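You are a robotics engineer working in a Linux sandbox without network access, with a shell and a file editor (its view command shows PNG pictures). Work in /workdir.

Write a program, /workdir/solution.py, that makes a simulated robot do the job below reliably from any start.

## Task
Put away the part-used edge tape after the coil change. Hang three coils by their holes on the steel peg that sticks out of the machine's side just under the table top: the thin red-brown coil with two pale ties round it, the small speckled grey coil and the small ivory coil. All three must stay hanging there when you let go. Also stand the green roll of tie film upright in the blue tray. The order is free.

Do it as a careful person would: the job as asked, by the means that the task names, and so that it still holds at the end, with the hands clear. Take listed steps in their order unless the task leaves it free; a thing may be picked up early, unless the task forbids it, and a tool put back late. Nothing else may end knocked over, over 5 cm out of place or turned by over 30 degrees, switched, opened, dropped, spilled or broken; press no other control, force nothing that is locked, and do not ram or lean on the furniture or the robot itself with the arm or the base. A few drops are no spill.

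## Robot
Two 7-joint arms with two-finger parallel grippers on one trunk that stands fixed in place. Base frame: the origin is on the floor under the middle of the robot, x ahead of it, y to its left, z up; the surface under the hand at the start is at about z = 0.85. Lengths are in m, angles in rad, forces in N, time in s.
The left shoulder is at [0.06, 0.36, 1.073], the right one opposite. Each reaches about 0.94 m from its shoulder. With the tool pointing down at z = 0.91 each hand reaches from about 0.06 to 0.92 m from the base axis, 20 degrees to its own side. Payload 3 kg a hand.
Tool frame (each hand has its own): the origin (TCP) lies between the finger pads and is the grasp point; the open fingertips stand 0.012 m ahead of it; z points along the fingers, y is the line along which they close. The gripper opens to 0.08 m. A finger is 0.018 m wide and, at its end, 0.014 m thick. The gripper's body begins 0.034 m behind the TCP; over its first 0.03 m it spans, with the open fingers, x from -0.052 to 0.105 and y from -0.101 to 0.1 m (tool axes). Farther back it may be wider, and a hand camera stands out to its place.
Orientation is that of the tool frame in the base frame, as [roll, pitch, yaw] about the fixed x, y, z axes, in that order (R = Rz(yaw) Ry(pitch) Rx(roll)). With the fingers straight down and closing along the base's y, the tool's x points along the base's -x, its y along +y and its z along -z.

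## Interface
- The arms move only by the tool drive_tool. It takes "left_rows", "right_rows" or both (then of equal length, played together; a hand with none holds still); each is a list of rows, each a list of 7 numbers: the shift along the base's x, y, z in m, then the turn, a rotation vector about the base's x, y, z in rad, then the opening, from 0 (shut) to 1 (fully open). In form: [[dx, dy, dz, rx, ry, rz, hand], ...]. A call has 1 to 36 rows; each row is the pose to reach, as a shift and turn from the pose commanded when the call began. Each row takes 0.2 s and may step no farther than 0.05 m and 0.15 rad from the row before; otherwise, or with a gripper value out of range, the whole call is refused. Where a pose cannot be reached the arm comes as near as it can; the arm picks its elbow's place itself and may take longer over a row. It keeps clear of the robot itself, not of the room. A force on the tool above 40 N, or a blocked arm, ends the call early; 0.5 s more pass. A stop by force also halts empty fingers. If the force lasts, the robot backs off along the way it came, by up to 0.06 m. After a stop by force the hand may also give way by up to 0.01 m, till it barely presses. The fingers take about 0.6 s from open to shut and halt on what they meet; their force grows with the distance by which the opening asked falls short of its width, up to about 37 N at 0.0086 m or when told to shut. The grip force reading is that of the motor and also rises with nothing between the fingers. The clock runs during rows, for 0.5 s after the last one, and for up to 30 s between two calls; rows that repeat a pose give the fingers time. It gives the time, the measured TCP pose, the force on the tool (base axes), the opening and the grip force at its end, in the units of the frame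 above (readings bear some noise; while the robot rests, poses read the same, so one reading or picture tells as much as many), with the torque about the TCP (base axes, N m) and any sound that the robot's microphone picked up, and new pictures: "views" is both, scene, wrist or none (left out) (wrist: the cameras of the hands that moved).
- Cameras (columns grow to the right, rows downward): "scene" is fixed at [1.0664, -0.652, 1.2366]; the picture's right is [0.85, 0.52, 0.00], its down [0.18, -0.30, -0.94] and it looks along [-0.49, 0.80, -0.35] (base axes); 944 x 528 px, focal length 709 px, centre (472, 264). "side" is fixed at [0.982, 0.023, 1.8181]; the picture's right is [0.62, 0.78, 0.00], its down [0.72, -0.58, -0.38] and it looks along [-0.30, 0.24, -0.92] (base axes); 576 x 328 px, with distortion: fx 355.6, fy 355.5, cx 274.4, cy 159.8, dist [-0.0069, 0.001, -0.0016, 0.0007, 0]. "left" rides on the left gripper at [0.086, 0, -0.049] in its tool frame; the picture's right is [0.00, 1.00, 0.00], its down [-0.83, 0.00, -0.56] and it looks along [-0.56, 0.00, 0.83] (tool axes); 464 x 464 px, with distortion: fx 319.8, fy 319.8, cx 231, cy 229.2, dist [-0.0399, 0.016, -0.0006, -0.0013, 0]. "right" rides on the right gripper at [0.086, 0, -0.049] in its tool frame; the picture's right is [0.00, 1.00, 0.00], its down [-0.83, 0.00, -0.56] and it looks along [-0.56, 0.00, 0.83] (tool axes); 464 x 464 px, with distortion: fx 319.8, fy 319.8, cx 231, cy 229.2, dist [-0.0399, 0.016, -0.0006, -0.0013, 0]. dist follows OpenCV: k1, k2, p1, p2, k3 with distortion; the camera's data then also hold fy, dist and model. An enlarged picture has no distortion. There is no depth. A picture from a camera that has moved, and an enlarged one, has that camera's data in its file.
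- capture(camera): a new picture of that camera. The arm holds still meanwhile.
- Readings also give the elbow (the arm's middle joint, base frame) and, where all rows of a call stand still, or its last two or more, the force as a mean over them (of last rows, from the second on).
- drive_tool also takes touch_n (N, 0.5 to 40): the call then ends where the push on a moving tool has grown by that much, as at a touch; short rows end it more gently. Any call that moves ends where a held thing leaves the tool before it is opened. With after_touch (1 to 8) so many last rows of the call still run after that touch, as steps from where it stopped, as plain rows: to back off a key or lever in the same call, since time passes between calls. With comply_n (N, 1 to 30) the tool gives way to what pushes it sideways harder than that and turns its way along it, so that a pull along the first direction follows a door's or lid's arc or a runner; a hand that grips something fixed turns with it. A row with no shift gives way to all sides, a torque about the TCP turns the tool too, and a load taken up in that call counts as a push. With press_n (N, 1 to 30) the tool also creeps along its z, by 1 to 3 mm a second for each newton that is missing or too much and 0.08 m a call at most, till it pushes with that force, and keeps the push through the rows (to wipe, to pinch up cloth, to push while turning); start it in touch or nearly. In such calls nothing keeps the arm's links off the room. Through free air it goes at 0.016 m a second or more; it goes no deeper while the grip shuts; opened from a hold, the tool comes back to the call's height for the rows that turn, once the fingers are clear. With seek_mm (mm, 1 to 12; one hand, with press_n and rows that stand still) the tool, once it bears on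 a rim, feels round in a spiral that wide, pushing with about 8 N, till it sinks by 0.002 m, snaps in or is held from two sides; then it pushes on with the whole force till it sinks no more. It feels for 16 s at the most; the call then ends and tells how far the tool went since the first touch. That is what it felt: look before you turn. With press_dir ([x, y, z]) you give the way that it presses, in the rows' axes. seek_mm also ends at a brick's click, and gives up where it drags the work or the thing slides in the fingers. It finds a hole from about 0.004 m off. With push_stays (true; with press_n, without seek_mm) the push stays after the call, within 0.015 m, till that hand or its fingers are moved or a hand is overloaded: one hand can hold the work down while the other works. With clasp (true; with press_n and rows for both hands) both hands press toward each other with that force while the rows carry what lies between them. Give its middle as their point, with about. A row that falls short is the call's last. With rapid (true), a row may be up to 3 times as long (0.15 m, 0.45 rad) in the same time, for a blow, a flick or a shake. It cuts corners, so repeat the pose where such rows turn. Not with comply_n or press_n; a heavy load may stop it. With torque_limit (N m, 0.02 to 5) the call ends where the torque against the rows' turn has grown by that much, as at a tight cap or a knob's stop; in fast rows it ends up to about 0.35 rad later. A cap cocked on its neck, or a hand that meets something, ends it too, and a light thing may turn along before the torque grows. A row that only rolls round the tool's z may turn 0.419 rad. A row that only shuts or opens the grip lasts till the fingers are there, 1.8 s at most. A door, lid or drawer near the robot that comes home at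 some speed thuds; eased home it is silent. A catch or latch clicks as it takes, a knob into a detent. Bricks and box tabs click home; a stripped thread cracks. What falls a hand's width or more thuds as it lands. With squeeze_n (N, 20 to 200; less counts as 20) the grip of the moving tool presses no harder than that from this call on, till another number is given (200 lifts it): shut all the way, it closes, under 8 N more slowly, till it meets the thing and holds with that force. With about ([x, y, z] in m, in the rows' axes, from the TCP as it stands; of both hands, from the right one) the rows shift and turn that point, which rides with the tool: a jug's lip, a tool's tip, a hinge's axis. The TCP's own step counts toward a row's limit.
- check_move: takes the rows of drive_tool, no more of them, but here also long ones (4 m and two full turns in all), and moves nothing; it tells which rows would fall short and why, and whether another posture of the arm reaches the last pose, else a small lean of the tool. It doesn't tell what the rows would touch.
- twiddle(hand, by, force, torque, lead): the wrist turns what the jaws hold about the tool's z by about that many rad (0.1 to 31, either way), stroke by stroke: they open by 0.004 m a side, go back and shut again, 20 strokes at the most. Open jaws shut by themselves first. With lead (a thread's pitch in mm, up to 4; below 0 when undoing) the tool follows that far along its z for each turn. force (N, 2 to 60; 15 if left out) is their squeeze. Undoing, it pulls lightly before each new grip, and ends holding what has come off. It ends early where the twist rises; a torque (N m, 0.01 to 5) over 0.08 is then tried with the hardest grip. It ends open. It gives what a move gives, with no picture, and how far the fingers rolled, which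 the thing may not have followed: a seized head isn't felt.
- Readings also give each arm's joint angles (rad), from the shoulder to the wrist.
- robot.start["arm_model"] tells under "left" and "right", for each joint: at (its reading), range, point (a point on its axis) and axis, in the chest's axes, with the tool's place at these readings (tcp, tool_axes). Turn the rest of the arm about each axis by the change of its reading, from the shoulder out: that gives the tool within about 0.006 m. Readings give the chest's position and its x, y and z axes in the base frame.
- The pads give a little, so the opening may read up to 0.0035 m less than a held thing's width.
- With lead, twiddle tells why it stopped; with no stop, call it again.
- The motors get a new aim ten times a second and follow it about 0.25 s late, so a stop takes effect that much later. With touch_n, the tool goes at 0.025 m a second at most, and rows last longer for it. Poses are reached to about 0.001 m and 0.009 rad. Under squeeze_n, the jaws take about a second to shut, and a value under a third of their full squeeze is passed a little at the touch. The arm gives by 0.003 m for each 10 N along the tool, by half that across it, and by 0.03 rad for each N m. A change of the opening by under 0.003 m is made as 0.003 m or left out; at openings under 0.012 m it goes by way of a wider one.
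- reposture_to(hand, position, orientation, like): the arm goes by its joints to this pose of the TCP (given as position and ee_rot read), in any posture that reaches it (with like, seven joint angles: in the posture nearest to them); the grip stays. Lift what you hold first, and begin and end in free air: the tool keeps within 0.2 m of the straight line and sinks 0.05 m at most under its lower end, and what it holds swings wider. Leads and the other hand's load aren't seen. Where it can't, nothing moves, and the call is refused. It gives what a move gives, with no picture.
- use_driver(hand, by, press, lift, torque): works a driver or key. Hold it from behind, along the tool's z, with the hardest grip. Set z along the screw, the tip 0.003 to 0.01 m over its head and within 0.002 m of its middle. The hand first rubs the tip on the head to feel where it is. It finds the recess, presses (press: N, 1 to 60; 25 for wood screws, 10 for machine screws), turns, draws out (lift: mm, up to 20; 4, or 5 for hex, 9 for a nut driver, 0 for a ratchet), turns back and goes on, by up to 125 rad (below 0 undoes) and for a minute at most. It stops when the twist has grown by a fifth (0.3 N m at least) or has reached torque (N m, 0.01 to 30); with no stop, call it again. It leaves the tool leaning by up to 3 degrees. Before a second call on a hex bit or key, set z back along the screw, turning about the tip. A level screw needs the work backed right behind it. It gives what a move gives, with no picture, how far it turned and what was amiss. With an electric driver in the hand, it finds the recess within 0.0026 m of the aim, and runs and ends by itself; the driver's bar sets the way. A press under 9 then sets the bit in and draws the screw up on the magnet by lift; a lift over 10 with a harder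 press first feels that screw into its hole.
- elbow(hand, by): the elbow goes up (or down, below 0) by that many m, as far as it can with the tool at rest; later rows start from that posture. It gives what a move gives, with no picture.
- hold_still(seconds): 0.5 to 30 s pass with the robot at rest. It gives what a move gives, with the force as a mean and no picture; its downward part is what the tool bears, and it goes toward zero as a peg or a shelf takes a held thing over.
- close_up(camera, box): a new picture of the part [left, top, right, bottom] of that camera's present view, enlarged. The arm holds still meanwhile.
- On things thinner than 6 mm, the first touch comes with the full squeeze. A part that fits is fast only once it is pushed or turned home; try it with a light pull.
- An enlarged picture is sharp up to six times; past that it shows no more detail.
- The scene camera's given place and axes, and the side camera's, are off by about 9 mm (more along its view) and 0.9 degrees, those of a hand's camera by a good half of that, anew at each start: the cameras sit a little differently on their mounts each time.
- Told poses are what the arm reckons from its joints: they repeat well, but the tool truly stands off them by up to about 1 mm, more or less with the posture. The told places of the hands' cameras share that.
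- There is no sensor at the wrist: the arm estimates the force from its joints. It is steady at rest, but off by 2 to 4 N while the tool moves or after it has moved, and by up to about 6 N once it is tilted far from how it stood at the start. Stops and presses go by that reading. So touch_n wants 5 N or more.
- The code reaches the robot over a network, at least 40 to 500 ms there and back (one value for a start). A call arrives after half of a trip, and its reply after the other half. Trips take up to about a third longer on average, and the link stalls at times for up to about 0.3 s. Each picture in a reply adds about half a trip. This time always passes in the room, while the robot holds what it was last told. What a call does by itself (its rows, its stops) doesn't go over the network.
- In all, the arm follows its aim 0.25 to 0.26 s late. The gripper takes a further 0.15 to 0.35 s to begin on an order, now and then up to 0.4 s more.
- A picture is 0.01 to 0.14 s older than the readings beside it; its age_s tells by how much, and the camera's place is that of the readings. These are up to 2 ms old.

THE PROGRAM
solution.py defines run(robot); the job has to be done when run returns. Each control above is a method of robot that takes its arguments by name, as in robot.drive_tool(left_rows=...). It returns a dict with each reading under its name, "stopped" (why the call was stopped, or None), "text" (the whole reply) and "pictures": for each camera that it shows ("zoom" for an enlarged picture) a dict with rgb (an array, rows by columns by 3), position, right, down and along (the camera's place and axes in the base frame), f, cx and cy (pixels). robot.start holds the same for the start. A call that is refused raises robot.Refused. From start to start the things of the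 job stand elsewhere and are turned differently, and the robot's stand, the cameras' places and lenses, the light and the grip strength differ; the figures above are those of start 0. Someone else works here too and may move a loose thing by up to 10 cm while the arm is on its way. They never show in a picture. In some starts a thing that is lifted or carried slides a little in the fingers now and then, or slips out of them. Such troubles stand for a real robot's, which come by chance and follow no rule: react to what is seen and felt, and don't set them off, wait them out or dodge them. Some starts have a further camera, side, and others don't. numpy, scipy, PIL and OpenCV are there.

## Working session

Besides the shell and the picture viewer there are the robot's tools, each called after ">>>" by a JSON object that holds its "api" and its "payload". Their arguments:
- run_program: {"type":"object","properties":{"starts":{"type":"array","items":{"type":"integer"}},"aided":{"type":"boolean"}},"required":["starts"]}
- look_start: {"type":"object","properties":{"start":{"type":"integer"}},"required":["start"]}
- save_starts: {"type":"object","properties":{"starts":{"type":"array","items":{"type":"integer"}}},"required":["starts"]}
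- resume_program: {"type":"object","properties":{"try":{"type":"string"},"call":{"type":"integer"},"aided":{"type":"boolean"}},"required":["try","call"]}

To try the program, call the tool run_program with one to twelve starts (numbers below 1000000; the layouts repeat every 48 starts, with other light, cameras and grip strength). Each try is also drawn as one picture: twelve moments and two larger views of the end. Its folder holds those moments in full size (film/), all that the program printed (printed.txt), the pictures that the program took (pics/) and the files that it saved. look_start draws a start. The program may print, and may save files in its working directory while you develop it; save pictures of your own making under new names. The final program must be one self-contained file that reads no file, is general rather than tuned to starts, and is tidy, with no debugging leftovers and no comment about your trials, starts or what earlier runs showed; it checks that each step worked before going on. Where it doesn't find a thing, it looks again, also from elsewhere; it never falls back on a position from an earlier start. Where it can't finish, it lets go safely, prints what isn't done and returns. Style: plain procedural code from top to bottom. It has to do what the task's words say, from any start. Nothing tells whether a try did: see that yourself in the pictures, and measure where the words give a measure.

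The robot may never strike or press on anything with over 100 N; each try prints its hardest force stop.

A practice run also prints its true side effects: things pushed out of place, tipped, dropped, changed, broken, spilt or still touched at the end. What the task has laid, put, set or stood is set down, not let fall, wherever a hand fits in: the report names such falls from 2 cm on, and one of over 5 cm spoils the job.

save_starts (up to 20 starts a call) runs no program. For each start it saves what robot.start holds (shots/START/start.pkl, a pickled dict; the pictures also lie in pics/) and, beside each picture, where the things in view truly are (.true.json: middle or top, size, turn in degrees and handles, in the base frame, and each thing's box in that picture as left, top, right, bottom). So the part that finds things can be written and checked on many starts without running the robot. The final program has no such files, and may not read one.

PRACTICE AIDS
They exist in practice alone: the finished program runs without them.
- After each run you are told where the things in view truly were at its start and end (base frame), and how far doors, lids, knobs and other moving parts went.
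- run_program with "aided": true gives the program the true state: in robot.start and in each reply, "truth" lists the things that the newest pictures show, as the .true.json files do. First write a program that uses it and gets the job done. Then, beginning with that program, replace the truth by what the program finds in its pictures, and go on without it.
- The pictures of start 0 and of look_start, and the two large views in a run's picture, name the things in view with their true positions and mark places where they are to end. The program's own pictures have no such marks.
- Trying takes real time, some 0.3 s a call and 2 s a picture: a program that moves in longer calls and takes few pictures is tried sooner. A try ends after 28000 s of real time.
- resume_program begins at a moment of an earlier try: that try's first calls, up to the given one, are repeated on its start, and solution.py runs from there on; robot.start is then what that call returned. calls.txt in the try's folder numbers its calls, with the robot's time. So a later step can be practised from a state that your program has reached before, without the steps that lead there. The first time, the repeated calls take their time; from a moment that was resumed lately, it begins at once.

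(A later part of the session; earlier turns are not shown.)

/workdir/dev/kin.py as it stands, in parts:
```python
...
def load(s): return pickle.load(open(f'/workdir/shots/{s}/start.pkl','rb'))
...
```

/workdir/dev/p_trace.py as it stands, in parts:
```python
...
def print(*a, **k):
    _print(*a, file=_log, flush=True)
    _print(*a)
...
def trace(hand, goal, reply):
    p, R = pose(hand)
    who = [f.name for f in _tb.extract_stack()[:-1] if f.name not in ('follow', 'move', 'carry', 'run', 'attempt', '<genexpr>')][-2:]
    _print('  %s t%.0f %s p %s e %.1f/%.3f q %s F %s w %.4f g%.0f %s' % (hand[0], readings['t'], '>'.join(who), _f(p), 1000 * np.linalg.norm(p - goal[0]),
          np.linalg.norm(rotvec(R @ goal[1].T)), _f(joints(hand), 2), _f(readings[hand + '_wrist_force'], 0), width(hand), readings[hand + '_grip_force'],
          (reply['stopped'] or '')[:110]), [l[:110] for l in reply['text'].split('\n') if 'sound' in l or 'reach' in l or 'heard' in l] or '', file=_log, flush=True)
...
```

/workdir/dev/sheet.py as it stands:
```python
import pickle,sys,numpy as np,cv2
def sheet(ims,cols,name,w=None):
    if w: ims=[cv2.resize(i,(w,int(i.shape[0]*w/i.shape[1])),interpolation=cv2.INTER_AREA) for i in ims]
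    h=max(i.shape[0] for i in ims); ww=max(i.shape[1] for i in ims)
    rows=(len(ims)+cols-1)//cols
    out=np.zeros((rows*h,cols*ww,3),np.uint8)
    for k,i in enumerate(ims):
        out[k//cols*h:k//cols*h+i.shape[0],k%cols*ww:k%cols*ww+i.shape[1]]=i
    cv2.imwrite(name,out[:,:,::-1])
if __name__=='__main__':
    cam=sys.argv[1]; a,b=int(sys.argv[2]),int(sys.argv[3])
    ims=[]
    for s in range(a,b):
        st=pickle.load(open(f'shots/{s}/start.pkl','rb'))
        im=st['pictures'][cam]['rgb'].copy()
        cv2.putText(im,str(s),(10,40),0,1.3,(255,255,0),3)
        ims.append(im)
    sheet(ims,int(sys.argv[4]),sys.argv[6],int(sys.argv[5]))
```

>>> {"api": "run_program", "payload": {"starts": [1,3,5,11,13,19,21,26,32,35], "aided": true}}

```text
start 1: the program ran to its end; ended at 397 s after 155 calls; force stops 0; side effects: none; picture: runs/012_start1/film.png
truly, at the start (base frame, m): red-brown tape coil middle [0.552, 0.028, 0.861], turned -135.0 degrees; coil peg top [0.578, -0.271, 0.757], turned -45.0 degrees; small grey tape coil middle [0.702, -0.191, 0.859], turned 141.0 degrees; small ivory tape coil middle [0.841, 0.094, 0.866], turned 157.0 degrees; green tie film roll middle [0.93, 0.336, 0.886], turned -7.0 degrees; offcut tray top [0.717, 0.334, 0.854], turned 62.0 degrees; blue offcut tray middle [0.717, 0.334, 0.872], turned 62.0 degrees; tape offcut middle [0.705, 0.341, 0.854], turned 62.0 degrees; tape offcut middle [0.749, 0.314, 0.854], turned 62.0 degrees; tape offcut middle [0.732, 0.336, 0.854], turned 62.0 degrees; tape offcut middle [0.688, 0.363, 0.854], turned 62.0 degrees; lid middle [0.848, 0.439, 0.974], turned 135.0 degrees; glue pellet jar middle [0.848, 0.439, 0.914], turned 135.0 degrees
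truly, at the end (base frame, m): red-brown tape coil middle [0.587, -0.261, 0.658], turned -44.0 degrees; coil peg top [0.578, -0.271, 0.757], turned -45.0 degrees; small grey tape coil middle [0.607, -0.242, 0.678], turned -52.0 degrees; small ivory tape coil middle [0.56, -0.289, 0.693], turned -68.0 degrees; green tie film roll middle [0.715, 0.342, 0.891], turned -8.0 degrees; offcut tray top [0.715, 0.339, 0.854], turned 62.0 degrees
truly, parts that move: edge cleaner spray bottle trigger turns from 0 (shut) to 20 (open) degrees: -0 at the start, -0 to -0 on the way, -0 at the end
setback (stand_roll roll): the grip failed
t 397, 28 pictures

start 3: the program ran to its end; ended at 391 s after 166 calls; force stops 0; side effects: none; picture: runs/012_start3/film.png
truly, at the start (base frame, m): red-brown tape coil middle [0.525, 0.197, 0.861], turned 57.0 degrees; coil peg top [0.578, -0.129, 0.757], turned -45.0 degrees; small grey tape coil middle [0.721, -0.019, 0.859], turned -25.0 degrees; small ivory tape coil middle [0.847, 0.256, 0.866], turned -37.0 degrees; green tie film roll middle [0.92, 0.501, 0.886], turned -154.0 degrees; offcut tray top [0.696, 0.441, 0.854], turned -16.0 degrees; tape offcut middle [0.683, 0.405, 0.854], turned -15.0 degrees; blue offcut tray middle [0.696, 0.441, 0.872], turned -16.0 degrees; tape offcut middle [0.701, 0.427, 0.854], turned -15.0 degrees; tape offcut middle [0.7, 0.454, 0.854], turned -15.0 degrees; tape offcut middle [0.719, 0.476, 0.854], turned -16.0 degrees
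truly, at the end (base frame, m): red-brown tape coil middle [0.583, -0.124, 0.658], turned 137.0 degrees; coil peg top [0.578, -0.129, 0.757], turned -45.0 degrees; small grey tape coil middle [0.608, -0.099, 0.678], turned 131.0 degrees; small ivory tape coil middle [0.56, -0.148, 0.692], turned -32.0 degrees; green tie film roll middle [0.696, 0.441, 0.891], turned -150.0 degrees; offcut tray top [0.696, 0.441, 0.854], turned -16.0 degrees
truly, parts that move: edge cleaner spray bottle trigger turns from 0 (shut) to 20 (open) degrees: -0 at the start, -0 to -0 on the way, -0 at the end
setback (hang_coil grey): it is no longer where it was
setback (hang_coil red): it slipped out of the fingers
t 391, 30 pictures

start 5: the program ran to its end; ended at 312 s after 132 calls; force stops 0; side effects: none; picture: runs/012_start5/film.png
truly, at the start (base frame, m): red-brown tape coil middle [0.552, 0.311, 0.861], turned -135.0 degrees; coil peg top [0.578, 0.012, 0.757], turned -45.0 degrees; small grey tape coil middle [0.705, 0.11, 0.859], turned -129.0 degrees; small ivory tape coil middle [0.864, 0.403, 0.866], turned 172.0 degrees; green tie film roll middle [0.799, 0.621, 0.886], turned -168.0 degrees; offcut tray top [0.68, 0.562, 0.854], turned 139.0 degrees; tape offcut middle [0.644, 0.541, 0.854], turned 139.0 degrees; tape offcut middle [0.67, 0.552, 0.854], turned 139.0 degrees; blue offcut tray middle [0.68, 0.562, 0.872], turned 139.0 degrees; tape offcut middle [0.681, 0.578, 0.854], turned 139.0 degrees; tape offcut middle [0.706, 0.589, 0.854], turned 139.0 degrees
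truly, at the end (base frame, m): red-brown tape coil middle [0.581, 0.016, 0.659], turned -46.0 degrees; coil peg top [0.578, 0.012, 0.757], turned -45.0 degrees; small grey tape coil middle [0.602, 0.036, 0.679], turned -44.0 degrees; small ivory tape coil middle [0.559, -0.007, 0.693], turned 163.0 degrees; green tie film roll middle [0.677, 0.56, 0.891], turned -160.0 degrees; offcut tray top [0.68, 0.562, 0.854], turned 139.0 degrees
t 312, 24 pictures

start 11: the program ran to its end; ended at 327 s after 132 calls; force stops 0; side effects: none; picture: runs/012_start11/film.png
truly, at the start (base frame, m): red-brown tape coil middle [0.488, 0.12, 0.861], turned -136.0 degrees; coil peg top [0.578, -0.2, 0.757], turned -45.0 degrees; small grey tape coil middle [0.756, -0.131, 0.859], turned 105.0 degrees; small ivory tape coil middle [0.856, 0.188, 0.866], turned -139.0 degrees; green tie film roll middle [0.919, 0.421, 0.886], turned -49.0 degrees; offcut tray top [0.657, 0.305, 0.854], turned 126.0 degrees; tape offcut middle [0.618, 0.292, 0.854], turned 126.0 degrees; blue offcut tray middle [0.657, 0.305, 0.872], turned 126.0 degrees; tape offcut middle [0.645, 0.297, 0.854], turned 126.0 degrees; tape offcut middle [0.662, 0.32, 0.854], turned 126.0 degrees; tape offcut middle [0.689, 0.325, 0.854], turned 126.0 degrees; hard felt pad middle [0.933, -0.028, 0.862], turned -55.0 degrees; part label middle [0.976, -0.255, 0.868], turned -135.0 degrees; oak drawer panel middle [0.976, -0.255, 0.859], turned -135.0 degrees
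truly, at the end (base frame, m): red-brown tape coil middle [0.582, -0.196, 0.659], turned -47.0 degrees; coil peg top [0.578, -0.2, 0.757], turned -45.0 degrees; small grey tape coil middle [0.601, -0.177, 0.679], turned 153.0 degrees; small ivory tape coil middle [0.559, -0.218, 0.693], turned -75.0 degrees; green tie film roll middle [0.658, 0.305, 0.891], turned -71.0 degrees; offcut tray top [0.657, 0.305, 0.854], turned 126.0 degrees
truly, parts that move: edge cleaner spray bottle trigger turns from 0 (shut) to 20 (open) degrees: -0 at the start, -0 to -0 on the way, -0 at the end
t 327, 24 pictures

start 13: the program ran to its end; ended at 438 s after 166 calls; force stops 0; side effects: none; picture: runs/012_start13/film.png
truly, at the start (base frame, m): red-brown tape coil middle [0.52, 0.128, 0.861], turned -118.0 degrees; coil peg top [0.578, -0.2, 0.757], turned -45.0 degrees; small grey tape coil middle [0.745, -0.107, 0.859], turned 119.0 degrees; small ivory tape coil middle [0.854, 0.181, 0.866], turned 135.0 degrees; green tie film roll middle [0.961, 0.435, 0.886], turned 91.0 degrees; offcut tray top [0.733, 0.388, 0.854], turned 154.0 degrees; tape offcut middle [0.705, 0.359, 0.854], turned 154.0 degrees; blue offcut tray middle [0.733, 0.388, 0.872], turned 154.0 degrees; tape offcut middle [0.726, 0.376, 0.854], turned 154.0 degrees; tape offcut middle [0.731, 0.404, 0.854], turned 154.0 degrees; tape offcut middle [0.752, 0.421, 0.854], turned 154.0 degrees; lid middle [0.849, 0.509, 0.974], turned 135.0 degrees; glue pellet jar middle [0.849, 0.509, 0.914], turned 135.0 degrees
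truly, at the end (base frame, m): red-brown tape coil middle [0.582, -0.196, 0.659], turned -44.0 degrees; coil peg top [0.578, -0.2, 0.757], turned -45.0 degrees; small grey tape coil middle [0.607, -0.172, 0.678], turned -71.0 degrees; small ivory tape coil middle [0.56, -0.218, 0.693], turned 141.0 degrees; green tie film roll middle [0.961, 0.435, 0.886], turned 91.0 degrees; offcut tray top [0.748, 0.396, 0.854], turned 154.0 degrees
truly, parts that move: edge cleaner spray bottle trigger turns from 0 (shut) to 20 (open) degrees: -0 at the start, -0 to -0 on the way, -0 at the end
setback (hang_coil grey): it is no longer where it was
setback (hang_coil ivory): it slipped out of the fingers
setback (stand_roll roll): the grip failed
setback (stand_roll roll): there is no way to take it where it is
setback (stand_roll roll): there is no way to take it where it is
setback (stand_roll roll): there is no way to take it where it is
setback (stand_roll roll): there is no way to take it where it is
setback (stand_roll roll): there is no way to take it where it is
setback (stand_roll roll): there is no way to take it where it is
setback (stand_roll roll): there is no way to take it where it is
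setback (stand_roll roll): there is no way to take it where it is
setback (stand_roll roll): there is no way to take it where it is
not done: the green roll doesn't stand in the tray
t 438, 36 pictures

start 19: the program ran to its end; ended at 402 s after 164 calls; force stops 0; side effects: tie film tipped; picture: runs/012_start19/film.png
truly, at the start (base frame, m): red-brown tape coil middle [0.44, 0.035, 0.861], turned -126.0 degrees; coil peg top [0.507, -0.271, 0.757], turned -45.0 degrees; small grey tape coil middle [0.66, -0.141, 0.859], turned -45.0 degrees; small ivory tape coil middle [0.815, 0.058, 0.866], turned 44.0 degrees; green tie film roll middle [0.931, 0.322, 0.886], turned -52.0 degrees; offcut tray top [0.646, 0.289, 0.854], turned -103.0 degrees; blue offcut tray middle [0.646, 0.289, 0.872], turned -103.0 degrees; tape offcut middle [0.631, 0.283, 0.854], turned -103.0 degrees; tape offcut middle [0.609, 0.301, 0.854], turned -103.0 degrees; tape offcut middle [0.659, 0.285, 0.854], turned -103.0 degrees; lid middle [0.778, 0.439, 0.974], turned 135.0 degrees; tape offcut middle [0.681, 0.268, 0.854], turned -103.0 degrees; glue pellet jar middle [0.778, 0.439, 0.914], turned 135.0 degrees; part label middle [0.905, -0.325, 0.868], turned -135.0 degrees; oak drawer panel middle [0.905, -0.325, 0.859], turned -135.0 degrees; steel measuring cup middle [0.87, 0.474, 0.89], turned -135.0 degrees
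truly, at the end (base frame, m): red-brown tape coil middle [0.519, -0.258, 0.657], turned -44.0 degrees; coil peg top [0.507, -0.271, 0.757], turned -45.0 degrees; small grey tape coil middle [0.54, -0.237, 0.678], turned 129.0 degrees; small ivory tape coil middle [0.488, -0.289, 0.693], turned 136.0 degrees; green tie film roll middle [0.646, 0.292, 0.891], turned 128.0 degrees; offcut tray top [0.646, 0.289, 0.854], turned -103.0 degrees
truly, parts that move: edge cleaner spray bottle trigger turns from 0 (shut) to 20 (open) degrees: -0 at the start, -0 to -0 on the way, -0 at the end
setback (hang_coil red): it caught on the peg
setback (stand_roll roll): it slipped out of the fingers
t 402, 28 pictures

start 21: the program ran to its end; ended at 315 s after 132 calls; force stops 0; side effects: none; picture: runs/012_start21/film.png
truly, at the start (base frame, m): red-brown tape coil middle [0.486, 0.32, 0.861], turned -43.0 degrees; coil peg top [0.542, -0.023, 0.757], turned -45.0 degrees; small grey tape coil middle [0.733, 0.064, 0.859], turned 65.0 degrees; small ivory tape coil middle [0.829, 0.392, 0.866], turned 146.0 degrees; green tie film roll middle [0.899, 0.595, 0.886], turned 90.0 degrees; offcut tray top [0.653, 0.51, 0.854], turned -152.0 degrees; blue offcut tray middle [0.653, 0.51, 0.872], turned -152.0 degrees; tape offcut middle [0.639, 0.517, 0.854], turned -152.0 degrees; tape offcut middle [0.659, 0.469, 0.854], turned -153.0 degrees; tape offcut middle [0.658, 0.497, 0.854], turned -152.0 degrees; tape offcut middle [0.638, 0.545, 0.854], turned -152.0 degrees; lid middle [0.813, 0.686, 0.974], turned 135.0 degrees; hard felt pad middle [0.898, 0.148, 0.862], turned -55.0 degrees
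truly, at the end (base frame, m): red-brown tape coil middle [0.546, -0.02, 0.659], turned -24.0 degrees; coil peg top [0.542, -0.023, 0.757], turned -45.0 degrees; small grey tape coil middle [0.567, 0.001, 0.679], turned 138.0 degrees; small ivory tape coil middle [0.525, -0.041, 0.693], turned 142.0 degrees; green tie film roll middle [0.653, 0.512, 0.891], turned 120.0 degrees; offcut tray top [0.653, 0.51, 0.854], turned -153.0 degrees
truly, parts that move: orange tape tip turns from -60 (shut) to 60 (open) degrees: -0 at the start, -0 to -0 on the way, -0 at the end; edge cleaner spray bottle trigger turns from 0 (shut) to 20 (open) degrees: -0 at the start, -0 to -0 on the way, -0 at the end
t 315, 24 pictures

start 26: the program ran to its end; ended at 339 s after 132 calls; force stops 0; side effects: none; picture: runs/012_start26/film.png
truly, at the start (base frame, m): red-brown tape coil middle [0.516, 0.215, 0.861], turned -144.0 degrees; coil peg top [0.578, -0.129, 0.757], turned -45.0 degrees; small grey tape coil middle [0.711, -0.046, 0.859], turned -28.0 degrees; small ivory tape coil middle [0.853, 0.197, 0.866], turned -45.0 degrees; green tie film roll middle [0.924, 0.469, 0.886], turned 22.0 degrees; offcut tray top [0.708, 0.441, 0.854], turned 29.0 degrees; blue offcut tray middle [0.708, 0.441, 0.872], turned 29.0 degrees; tape offcut middle [0.702, 0.453, 0.854], turned 29.0 degrees; tape offcut middle [0.724, 0.406, 0.854], turned 29.0 degrees; tape offcut middle [0.722, 0.434, 0.854], turned 29.0 degrees; tape offcut middle [0.7, 0.481, 0.854], turned 29.0 degrees; lid middle [0.849, 0.58, 0.974], turned 135.0 degrees; glue pellet jar middle [0.849, 0.58, 0.914], turned 135.0 degrees
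truly, at the end (base frame, m): red-brown tape coil middle [0.584, -0.123, 0.658], turned -46.0 degrees; coil peg top [0.578, -0.129, 0.757], turned -45.0 degrees; small grey tape coil middle [0.609, -0.098, 0.678], turned 128.0 degrees; small ivory tape coil middle [0.559, -0.148, 0.693], turned -25.0 degrees; green tie film roll middle [0.706, 0.442, 0.891], turned 83.0 degrees; offcut tray top [0.708, 0.441, 0.854], turned 29.0 degrees
truly, parts that move: edge cleaner spray bottle trigger turns from 0 (shut) to 20 (open) degrees: -0 at the start, -0 to -0 on the way, -0 at the end
t 339, 24 pictures

start 32: the program ran to its end; ended at 333 s after 139 calls; force stops 0; side effects: none; picture: runs/012_start32/film.png
truly, at the start (base frame, m): red-brown tape coil middle [0.576, 0.118, 0.861], turned -127.0 degrees; coil peg top [0.578, -0.129, 0.757], turned -45.0 degrees; small grey tape coil middle [0.776, -0.055, 0.859], turned 128.0 degrees; small ivory tape coil middle [0.883, 0.213, 0.866], turned 131.0 degrees; green tie film roll middle [0.97, 0.464, 0.886], turned 74.0 degrees; offcut tray top [0.667, 0.424, 0.854], turned 26.0 degrees; blue offcut tray middle [0.667, 0.424, 0.872], turned 26.0 degrees; tape offcut middle [0.662, 0.437, 0.854], turned 26.0 degrees; tape offcut middle [0.682, 0.389, 0.854], turned 26.0 degrees; tape offcut middle [0.681, 0.417, 0.854], turned 26.0 degrees; tape offcut middle [0.661, 0.465, 0.854], turned 26.0 degrees; lid middle [0.848, 0.58, 0.974], turned 135.0 degrees; glue pellet jar middle [0.848, 0.58, 0.914], turned 135.0 degrees
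truly, at the end (base frame, m): red-brown tape coil middle [0.583, -0.124, 0.658], turned -44.0 degrees; coil peg top [0.578, -0.129, 0.757], turned -45.0 degrees; small grey tape coil middle [0.603, -0.104, 0.679], turned -72.0 degrees; small ivory tape coil middle [0.56, -0.147, 0.693], turned 154.0 degrees; green tie film roll middle [0.665, 0.425, 0.891], turned 74.0 degrees; offcut tray top [0.667, 0.424, 0.854], turned 26.0 degrees
truly, parts that move: orange tape tip turns from -60 (shut) to 60 (open) degrees: -0 at the start, -0 to -0 on the way, -0 at the end; edge cleaner spray bottle trigger turns from 0 (shut) to 20 (open) degrees: -0 at the start, -0 to -0 on the way, -0 at the end
setback (hang_coil ivory): it is no longer where it was
t 332, 26 pictures

start 35: the program ran to its end; ended at 305 s after 127 calls; force stops 0; side effects: none; picture: runs/012_start35/film.png
truly, at the start (base frame, m): red-brown tape coil middle [0.481, 0.028, 0.861], turned -135.0 degrees; coil peg top [0.507, -0.271, 0.757], turned -45.0 degrees; small grey tape coil middle [0.685, -0.235, 0.859], turned 127.0 degrees; small ivory tape coil middle [0.812, 0.079, 0.866], turned 143.0 degrees; green tie film roll middle [0.885, 0.358, 0.886], turned 131.0 degrees; offcut tray top [0.642, 0.311, 0.854], turned -92.0 degrees; blue offcut tray middle [0.642, 0.311, 0.872], turned -92.0 degrees; tape offcut middle [0.629, 0.303, 0.854], turned -92.0 degrees; tape offcut middle [0.604, 0.315, 0.854], turned -92.0 degrees; tape offcut middle [0.656, 0.31, 0.854], turned -92.0 degrees; tape offcut middle [0.681, 0.297, 0.854], turned -92.0 degrees; lid middle [0.778, 0.439, 0.974], turned 135.0 degrees; glue pellet jar middle [0.778, 0.439, 0.914],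 turned 135.0 degrees; hard felt pad middle [0.863, -0.099, 0.862], turned -55.0 degrees; part label middle [0.905, -0.325, 0.868], turned -135.0 degrees; oak drawer panel middle [0.905, -0.325, 0.859], turned -135.0 degrees
truly, at the end (base frame, m): red-brown tape coil middle [0.51, -0.267, 0.659], turned -44.0 degrees; coil peg top [0.507, -0.271, 0.757], turned -45.0 degrees; small grey tape coil middle [0.531, -0.247, 0.678], turned -54.0 degrees; small ivory tape coil middle [0.489, -0.289, 0.692], turned -55.0 degrees; green tie film roll middle [0.642, 0.311, 0.891], turned 132.0 degrees; offcut tray top [0.642, 0.311, 0.854], turned -92.0 degrees
truly, parts that move: edge cleaner spray bottle trigger turns from 0 (shut) to 20 (open) degrees: -0 at the start, -0 to -0 on the way, -0 at the end
setback (hang_coil ivory): the grip failed
t 305, 24 pictures
```

```bash
cd /workdir && cat > dev/tr.sh <<'E'
#!/bin/bash
# tr.sh run from-pattern [n]
sed -n "/$2/,\$p" /workdir/runs/$1/trace.txt | sed 's/ q [-0-9. ]* F/ F/; s/ (left hand)//; s/ (right hand)//; s/the force on the tool changed.*/touch/' | cut -c1-190 | head -${3:-60}
E
chmod +x dev/tr.sh; cat > dev/pics.py <<'E'
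import pickle,cv2,sys
sys.path.insert(0,'/workdir/dev')
from sheet import sheet
ims=[]
for a in sys.argv[3:]:
    run,idx=a.split(':'); L=pickle.load(open(f'/workdir/runs/{run}/log2.pkl','rb'))[0]
    for i in idx.split(','):
        e=L[int(i)]; im=e['pic']['rgb'].copy(); cv2.putText(im,f"{run[4:]} {i} {e['tag']}",(5,20),0,0.6,(255,255,0),2); ims.append(im)
sheet(ims,int(sys.argv[1]),'/workdir/viz/a.png',w=int(sys.argv[2]))
E
dev/tr.sh 012_start19 locate_roll 70; python3 dev/pics.py 4 464 012_start19:-7,-6,-5,-4,-3,-2,-1; python3 - <<'E'
import pickle
L=pickle.load(open('/workdir/runs/012_start19/log2.pkl','rb'))[0]
for e in L[-7:]:
    print(e['tag'],[ {k:v for k,v in t.items() if k!='box'} for n,t in e['known'].items() if 'film' in n])
E
```

```text
PIC 21 locate_roll left
SEE tray tray 0.645 0.291 0.850 0.11 err -1 2 -4
SEE roll roll 0.934 0.324 0.886 0.07 err 3 2 0
SEE jar jar 0.778 0.441 0.850 0.05 
SEE cup cup 0.871 0.476 0.850 0.52 
SEE plan roll 0.000 0.000 0.021 0.436 0.100 0.003 0.000 0.000 0.00 
  l t319 approach>travel p 0.855 0.318 1.060 e 0.7/0.003 F 0 0 0 w 0.0799 g0  
  l t320 stand_roll>approach p 0.915 0.316 0.972 e 0.4/0.002 F 0 1 -0 w 0.0799 g0  
PIC 22 approach left
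SEE roll roll 0.932 0.321 0.886 0.06 err 1 -1 0
  l t325 take>feel p 0.932 0.321 0.907 e 0.3/0.002 F 1 1 0 w 0.0799 g0  
  l t326 take>set_fingers p 0.932 0.321 0.907 e 0.3/0.002 F 0 1 0 w 0.0578 g21  
  l t328 carry_across>carry_to p 0.932 0.321 1.007 e 0.6/0.002 F 0 -1 -0 w 0.0000 g15 stopped in row 8: the held thing left the tool; the commanded pose is now the measured one 
setback (stand_roll roll): it slipped out of the fingers
  l t330 recover>set_fingers p 0.932 0.321 1.007 e 0.2/0.002 F 0 -1 -0 w 0.0795 g0  
  l t336 recover>feel p 0.933 0.321 0.911 e 8.0/0.007 F 1 -2 1 w 0.0795 g0 stopped in row 22: touch
  l t336 let_go>set_fingers p 0.932 0.321 0.911 e 1.0/0.002 F 1 -2 2 w 0.0795 g0  
  l t338 recover>let_go p 0.912 0.313 0.976 e 0.9/0.004 F 0 0 -1 w 0.0795 g0  
  l t340 let_go>rise p 0.852 0.317 1.059 e 1.6/0.004 F 1 -1 -1 w 0.0795 g0  
  l t342 look>travel p 0.746 0.311 1.242 e 1.0/0.004 F 1 -1 -1 w 0.0795 g0  
PIC 23 locate_roll left
SEE tray tray 0.645 0.291 0.850 0.11 err -1 2 -4
SEE lying roll 0.982 0.295 0.880 0.05 err 1 1 1
SEE jar jar 0.778 0.441 0.850 0.05 
SEE cup cup 0.870 0.475 0.850 0.50 
SEE plan roll -0.010 0.000 0.027 1.134 0.060 0.027 0.002 23.000 0.03 
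  l t347 approach>travel p 0.870 0.306 1.059 e 0.7/0.004 F 1 -1 0 w 0.0795 g0  
  l t349 stand_roll>approach p 0.930 0.301 0.952 e 0.5/0.004 F 2 -0 1 w 0.0795 g0  
PIC 24 approach left
SEE lying roll 0.980 0.295 0.880 0.13 err -1 1 1
  l t353 take>feel p 0.955 0.306 0.889 e 0.5/0.002 F 1 -1 -1 w 0.0795 g0  
  l t355 take>set_fingers p 0.955 0.306 0.889 e 0.7/0.004 F 1 -0 -2 w 0.0581 g21  
  l t357 carry_across>carry_to p 0.955 0.306 0.949 e 0.2/0.002 F 1 0 -3 w 0.0574 g20  
  l t362 carry_across>carry_to p 0.607 0.045 0.973 e 0.4/0.003 F 0 0 -2 w 0.0574 g20  
  l t365 set_down>carry_by_feel p 0.607 0.045 0.915 e 8.2/0.002 F 1 -0 0 w 0.0574 g20 stopped in row 14: touch
  l t366 let_go>set_fingers p 0.607 0.045 0.915 e 0.0/0.000 F 1 -0 0 w 0.0795 g0  
  l t368 set_down>let_go p 0.606 -0.000 0.957 e 0.7/0.002 F 1 -1 -1 w 0.0795 g0  
  l t369 let_go>rise p 0.607 -0.001 1.060 e 1.0/0.003 F 3 -1 -2 w 0.0795 g0  
  l t373 look>travel p 0.584 0.183 1.241 e 0.5/0.003 F 1 -2 -1 w 0.0795 g0  
PIC 25 locate_roll left
SEE tray tray 0.647 0.292 0.850 0.11 err 1 3 -4
SEE roll roll 0.606 0.058 0.886 0.10 err -375 -236 7
SEE plan roll 0.000 0.000 0.021 0.000 0.060 0.001 0.000 0.000 0.00 
  l t376 approach>travel p 0.606 0.058 1.060 e 0.2/0.002 F 1 1 1 w 0.0795 g0  
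  l t377 stand_roll>approach p 0.606 0.058 0.977 e 0.4/0.002 F 1 -0 1 w 0.0795 g0  
PIC 26 approach left
SEE roll roll 0.607 0.057 0.886 0.07 err -374 -237 7
  l t382 take>feel p 0.607 0.057 0.908 e 0.9/0.004 F -0 1 2 w 0.0795 g0  
  l t383 take>set_fingers p 0.607 0.057 0.908 e 0.9/0.004 F 0 1 2 w 0.0594 g20  
  l t385 carry_across>carry_to p 0.606 0.057 0.967 e 0.6/0.004 F 2 1 -1 w 0.0594 g21  
  l t388 carry_across>carry_to p 0.647 0.292 0.972 e 0.5/0.004 F -0 -1 -1 w 0.0594 g21  
  l t392 set_down>carry_by_feel p 0.647 0.291 0.912 e 6.5/0.004 F 1 1 3 w 0.0594 g21 stopped in row 14: touch
  l t393 let_go>set_fingers p 0.647 0.291 0.912 e 0.0/0.000 F 1 1 3 w 0.0795 g0  
  l t394 set_down>let_go p 0.646 0.292 0.982 e 0.5/0.000 F 0 -1 1 w 0.0795 g0  
  l t396 let_go>rise p 0.646 0.292 1.060 e 0.6/0.001 F -0 1 1 w 0.0795 g0  
  l t397 look>travel p 0.603 0.297 1.241 e 0.6/0.004 F 2 -1 -1 w 0.0795 g0  
PIC 27 locate_roll left
SEE tray tray 0.645 0.291 0.850 0.13 err -1 2 -4
SEE roll roll 0.647 0.291 0.891 0.18 err 1 -1 0
SEE jar jar 0.780 0.440 0.850 0.04 
SEE cup cup 0.874 0.476 0.850 0.48 
  l t402 park>travel p 0.299 0.600 1.150 e 0.6/0.006 F 1 -0 2 w 0.0795 g0  
locate_roll [{'name': 'green tie film roll', 'centre': [0.931, 0.322, 0.886], 'size': [0.061, 0.058, 0.072], 'yaw': -52.0, 'tilt': 0, 'foot_top_z': [0.85, 0.922]}]
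approach [{'name': 'green tie film roll', 'centre': [0.931, 0.322, 0.886], 'size': [0.061, 0.058, 0.072], 'yaw': -52.0, 'tilt': 0, 'foot_top_z': [0.85, 0.922]}]
locate_roll [{'name': 'green tie film roll', 'centre': [0.981, 0.294, 0.879], 'size': [0.061, 0.058, 0.072], 'yaw': -120.0, 'tilt': 90, 'foot_top_z': [0.841, 0.916]}]
approach [{'name': 'green tie film roll', 'centre': [0.981, 0.294, 0.879], 'size': [0.061, 0.058, 0.072], 'yaw': -120.0, 'tilt': 90, 'foot_top_z': [0.841, 0.916]}]
locate_roll [{'name': 'green tie film roll', 'centre': [0.981, 0.294, 0.879], 'size': [0.061, 0.058, 0.072], 'yaw': -120.0, 'tilt': 90, 'foot_top_z': [0.841, 0.916]}]
approach [{'name': 'green tie film roll', 'centre': [0.981, 0.294, 0.879], 'size': [0.061, 0.058, 0.072], 'yaw': -120.0, 'tilt': 90, 'foot_top_z': [0.841, 0.916]}]
locate_roll [{'name': 'green tie film roll', 'centre': [0.646, 0.292, 0.891], 'size': [0.061, 0.058, 0.072], 'yaw': 128.0, 'tilt': 180, 'foot_top_z': [0.855, 0.927]}]
```

View /workdir/viz/a.png

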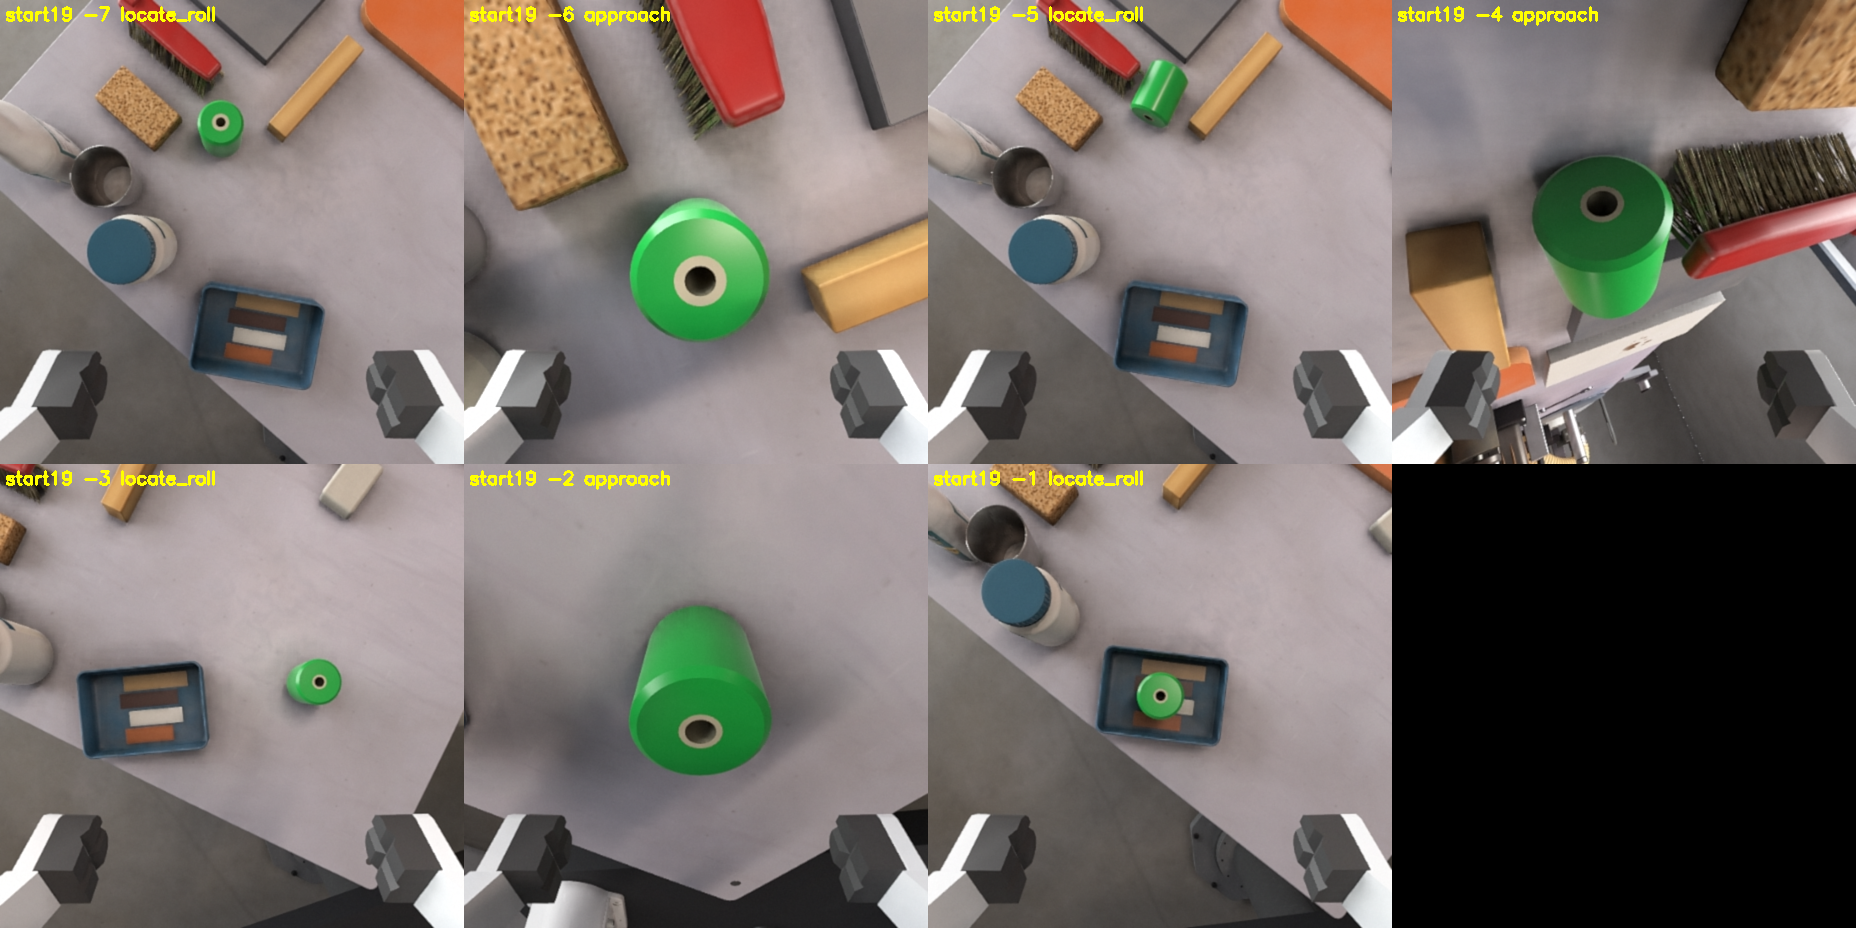

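```bash
cd /workdir && dev/tr.sh 012_start1 locate_roll 32; echo; dev/tr.sh 012_start13 locate_roll 22; echo; grep -B9 -A8 "caught" runs/012_start19/trace.txt | sed 's/ q [-0-9. ]* F/ F/' | cut -c1-170; echo; grep -B8 -A1 "grip failed" runs/012_start35/trace.txt | sed 's/ q [-0-9. ]* F/ F/' | cut -c1-170; cat runs/012*/trace.txt | grep "SEE plan\|SEE hanging\|SEE stud\|SEE shift" | awk '{k=$2} k=="hanging"{h=h" "$7} k=="stud"{print} k=="plan"{print} END{print h}'
```

```text
PIC 21 locate_roll left
SEE tray tray 0.717 0.334 0.850 0.11 err -0 0 -4
SEE roll roll 0.932 0.336 0.886 0.06 err 2 0 0
SEE jar jar 0.849 0.439 0.850 0.05 
SEE cup cup 0.941 0.475 0.850 0.54 
SEE plan roll 0.000 0.000 0.027 1.134 0.015 0.010 0.002 0.000 0.01 
  l t316 approach>travel p 0.844 0.304 1.060 e 0.9/0.001 F -3 -0 -1 w 0.0799 g0  
  l t318 stand_roll>approach p 0.904 0.300 0.954 e 0.4/0.003 F -3 -0 0 w 0.0799 g0  
PIC 22 approach left
SEE roll roll 0.931 0.333 0.886 0.04 err 1 -3 0
  l t322 take>feel p 0.931 0.331 0.918 e 5.9/0.007 F -2 -1 1 w 0.0799 g0  
  l t324 take>feel p 0.932 0.331 0.919 e 6.6/0.012 F -2 -1 1 w 0.0799 g0  
  l t324 take>set_fingers p 0.932 0.332 0.919 e 0.8/0.002 F -2 -1 1 w 0.0799 g0  
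  l t326 stand_roll>take p 0.901 0.305 0.943 e 12.4/0.019 F -3 1 1 w 0.0799 g0  
setback (stand_roll roll): the grip failed
  l t328 recover>rise p 0.842 0.309 1.059 e 1.1/0.002 F -2 0 -2 w 0.0799 g0  
  l t332 look>travel p 0.780 0.338 1.247 e 0.7/0.006 F -2 -1 0 w 0.0799 g0  
PIC 23 locate_roll left
SEE tray tray 0.713 0.340 0.850 0.10 err -2 1 -4
SEE roll roll 0.932 0.337 0.886 0.06 err 2 1 0
SEE jar jar 0.848 0.439 0.850 0.05 
SEE cup cup 0.940 0.475 0.850 0.53 
SEE plan roll -0.015 0.000 0.021 0.785 0.060 0.017 0.002 3.000 0.02 
  l t336 approach>travel p 0.841 0.301 1.060 e 0.3/0.005 F -4 -0 1 w 0.0799 g0  
  l t338 stand_roll>approach p 0.901 0.296 0.963 e 1.0/0.005 F -2 -1 -2 w 0.0799 g0  
PIC 24 approach left
SEE roll roll 0.931 0.333 0.886 0.06 err 1 -3 0
  l t342 take>feel p 0.922 0.320 0.907 e 0.4/0.003 F -2 1 0 w 0.0799 g0  
  l t344 take>set_fingers p 0.922 0.321 0.907 e 0.3/0.005 F -2 2 0 w 0.0583 g23  
  l t346 carry_across>carry_to p 0.922 0.321 0.967 e 0.3/0.003 F -3 1 -2 w 0.0583 g23  
  l t351 carry_across>carry_to p 0.625 0.030 0.966 e 0.6/0.004 F -2 -0 0 w 0.0583 g23  
  l t355 set_down>carry_by_feel p 0.625 0.030 0.907 e 6.3/0.004 F -2 -1 0 w 0.0583 g24 stopped in row 15: touch

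PIC 25 locate_roll left
SEE tray tray 0.734 0.387 0.850 0.13 err 1 -1 -4
SEE roll roll 0.964 0.435 0.886 0.07 err 3 -0 0
SEE jar jar 0.849 0.509 0.850 0.06 
SEE cup cup 0.941 0.544 0.850 0.52 
SEE plan roll -0.010 0.000 0.021 1.134 0.015 0.033 0.002 53.000 0.03 
  l t384 approach>travel p 0.871 0.389 1.060 e 0.4/0.002 F 0 1 -2 w 0.0797 g0  
  l t386 stand_roll>approach p 0.931 0.391 0.948 e 0.2/0.004 F -2 -2 2 w 0.0797 g0  
PIC 26 approach left
SEE roll roll 0.959 0.435 0.886 0.05 err -2 0 0
  l t391 take>feel p 0.954 0.420 0.928 e 22.1/0.015 F -0 -1 3 w 0.0797 g0 stopped in row 12: the arm was blocked (forearm on something outside); the commanded pose is now t 
  l t393 take>feel p 0.955 0.420 0.928 e 22.5/0.021 F -5 -2 1 w 0.0797 g0 stopped in row 4: the arm was blocked (forearm on something outside); the commanded pose is now th 
  l t394 take>set_fingers p 0.955 0.420 0.928 e 0.5/0.003 F -2 -2 1 w 0.0797 g0  
  l t396 stand_roll>take p 0.930 0.392 0.946 e 2.1/0.005 F 1 -0 -1 w 0.0797 g0  
setback (stand_roll roll): the grip failed
  l t398 recover>rise p 0.871 0.389 1.058 e 1.8/0.003 F -2 0 -1 w 0.0797 g0  
  l t401 look>travel p 0.805 0.408 1.241 e 0.5/0.002 F -1 -0 2 w 0.0797 g0  
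PIC 27 locate_roll left
SEE tray tray 0.749 0.395 0.850 0.13 err 1 -1 -4
SEE roll roll 0.965 0.435 0.886 0.08 err 4 -0 0
SEE jar jar 0.849 0.509 0.850 0.07 
SEE cup cup 0.941 0.543 0.850 0.52 

  r t122 take>feel p 0.361 -0.045 0.864 e 0.3/0.003 F -0 -1 1 w 0.0627 g0  
  r t123 take>set_fingers p 0.361 -0.045 0.864 e 0.4/0.007 F -0 -1 2 w 0.0284 g21  
  r t124 carry_across>carry_to p 0.361 -0.045 0.909 e 0.6/0.009 F -2 -1 -5 w 0.0304 g21  
  r t128 carry_across>carry_to p 0.565 -0.284 0.908 e 0.9/0.005 F -1 -0 -4 w 0.0304 g21  
  r t130 hang_coil>carry_to p 0.421 -0.428 1.000 e 0.9/0.006 F -0 0 -5 w 0.0304 g21  
  r t138 hang_coil>thread p 0.435 -0.429 0.780 e 0.4/0.014 F 2 -0 -3 w 0.0310 g21  
  r t143 hang_coil>thread p 0.487 -0.451 0.703 e 0.5/0.005 F -1 2 -4 w 0.0307 g21  
  r t144 thread>carry_to p 0.518 -0.420 0.699 e 1.2/0.011 F -0 -1 -3 w 0.0310 g21  
  r t147 push>carry_by_feel p 0.546 -0.391 0.695 e 16.1/0.009 F 1 -0 -5 w 0.0314 g21 stopped in row 10 (right hand): the force on the tool changed by as much as was asked
setback (hang_coil red): it caught on the peg
  r t155 <module>>recover p 0.422 -0.433 0.810 e 0.6/0.014 F 3 -0 -4 w 0.0277 g21  
  r t163 <module>>recover p 0.482 -0.367 0.963 e 0.9/0.005 F -1 2 -4 w 0.0284 g21  
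  r t168 <module>>recover p 0.361 -0.045 0.887 e 0.7/0.011 F -1 1 -2 w 0.0277 g22  
  r t170 recover>feel p 0.361 -0.045 0.862 e 2.4/0.011 F 1 0 1 w 0.0277 g21 stopped in row 6 (right hand): the force on the tool changed by as much as was asked; the comm
  r t172 let_go>set_fingers p 0.361 -0.045 0.863 e 0.5/0.008 F 1 -1 4 w 0.0627 g0  
  r t174 recover>let_go p 0.362 -0.045 0.933 e 0.6/0.008 F 1 1 2 w 0.0627 g0  
  r t175 let_go>rise p 0.361 -0.046 1.060 e 0.9/0.009 F -0 -3 -0 w 0.0627 g0  
  r t178 look>travel p 0.371 -0.035 1.072 e 0.3/0.001 F -1 0 -0 w 0.0627 g0  

  r t188 approach>travel p 0.693 0.011 1.060 e 0.5/0.005 F 0 0 -1 w 0.0797 g0  
  r t190 take_coil>approach p 0.744 0.042 0.939 e 0.4/0.005 F -0 -0 -0 w 0.0518 g0  
PIC 17 approach right
SEE coil ivory 0.811 0.077 0.850 0.35 err -1 -2 -16
  r t194 take>feel p 0.745 0.039 0.869 e 0.5/0.005 F -0 0 -0 w 0.0518 g0  
  r t195 take>set_fingers p 0.745 0.039 0.870 e 0.6/0.005 F -0 0 -0 w 0.0000 g19  
  r t197 take>set_fingers p 0.745 0.039 0.870 e 0.6/0.005 F -0 0 -0 w 0.0518 g0  
  r t198 take_coil>take p 0.744 0.042 0.939 e 0.4/0.005 F -1 1 -1 w 0.0518 g0  
setback (hang_coil ivory): the grip failed
  r t200 recover>rise p 0.692 0.011 1.060 e 1.1/0.006 F -0 0 -0 w 0.0518 g0  
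SEE stud peg 0.534 -0.313 0.775 0.42 err -61 2 18
SEE plan roll 0.000 0.000 0.027 1.134 0.015 0.010 0.002 0.000 0.01 
SEE plan roll -0.015 0.000 0.021 0.785 0.060 0.017 0.002 3.000 0.02 
SEE plan roll 0.000 0.000 0.021 0.000 0.060 0.001 0.000 0.000 0.00 
SEE stud peg 0.534 -0.244 0.773 0.48 err -62 -0 16
SEE plan roll -0.015 0.000 0.021 0.785 0.060 0.014 0.005 0.000 0.02 
SEE stud peg 0.535 -0.243 0.774 0.51 err -61 0 17
SEE plan roll -0.010 0.000 0.021 1.134 0.015 0.033 0.002 53.000 0.03 
SEE stud peg 0.464 -0.313 0.775 0.47 err -60 0 18
SEE plan roll 0.000 0.000 0.021 0.436 0.100 0.003 0.000 0.000 0.00 
SEE plan roll -0.010 0.000 0.027 1.134 0.060 0.027 0.002 23.000 0.03 
SEE plan roll 0.000 0.000 0.021 0.000 0.060 0.001 0.000 0.000 0.00 
SEE stud peg 0.501 -0.067 0.776 0.43 err -60 -2 19
SEE plan roll -0.015 0.000 0.027 0.611 0.060 0.015 0.002 0.000 0.02 
SEE stud peg 0.534 -0.171 0.775 0.48 err -61 1 18
SEE plan roll 0.000 0.000 0.021 0.698 0.060 0.004 0.009 0.000 0.02 
SEE stud peg 0.535 -0.173 0.771 0.48 err -61 -0 14
SEE plan roll -0.005 0.000 0.021 0.960 0.060 0.015 0.002 0.000 0.02 
SEE plan roll 0.000 0.000 0.021 0.000 0.060 0.002 0.001 0.000 0.00 
SEE stud peg 0.536 -0.173 0.774 0.48 err -61 -1 17
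SEE plan roll 0.000 0.000 0.027 0.960 0.060 0.007 0.012 0.000 0.02 
SEE stud peg 0.464 -0.313 0.774 0.42 err -60 1 17
SEE plan roll 0.000 0.000 0.027 0.262 0.060 0.012 0.000 2.000 0.01 
SEE stud peg 0.535 -0.032 0.776 0.45 err -61 -1 19
SEE plan roll 0.000 0.000 0.021 0.436 0.060 0.002 0.000 0.000 0.00 
 0.36 0.35 0.27 0.36 0.37 0.27 0.31 0.35 0.29 0.35 0.29 0.24 0.33 0.32 0.28 0.33 0.34 0.27 0.31 0.35 0.26 0.34 0.39 0.31 0.36 0.37 0.27 0.34 0.36 0.28
```

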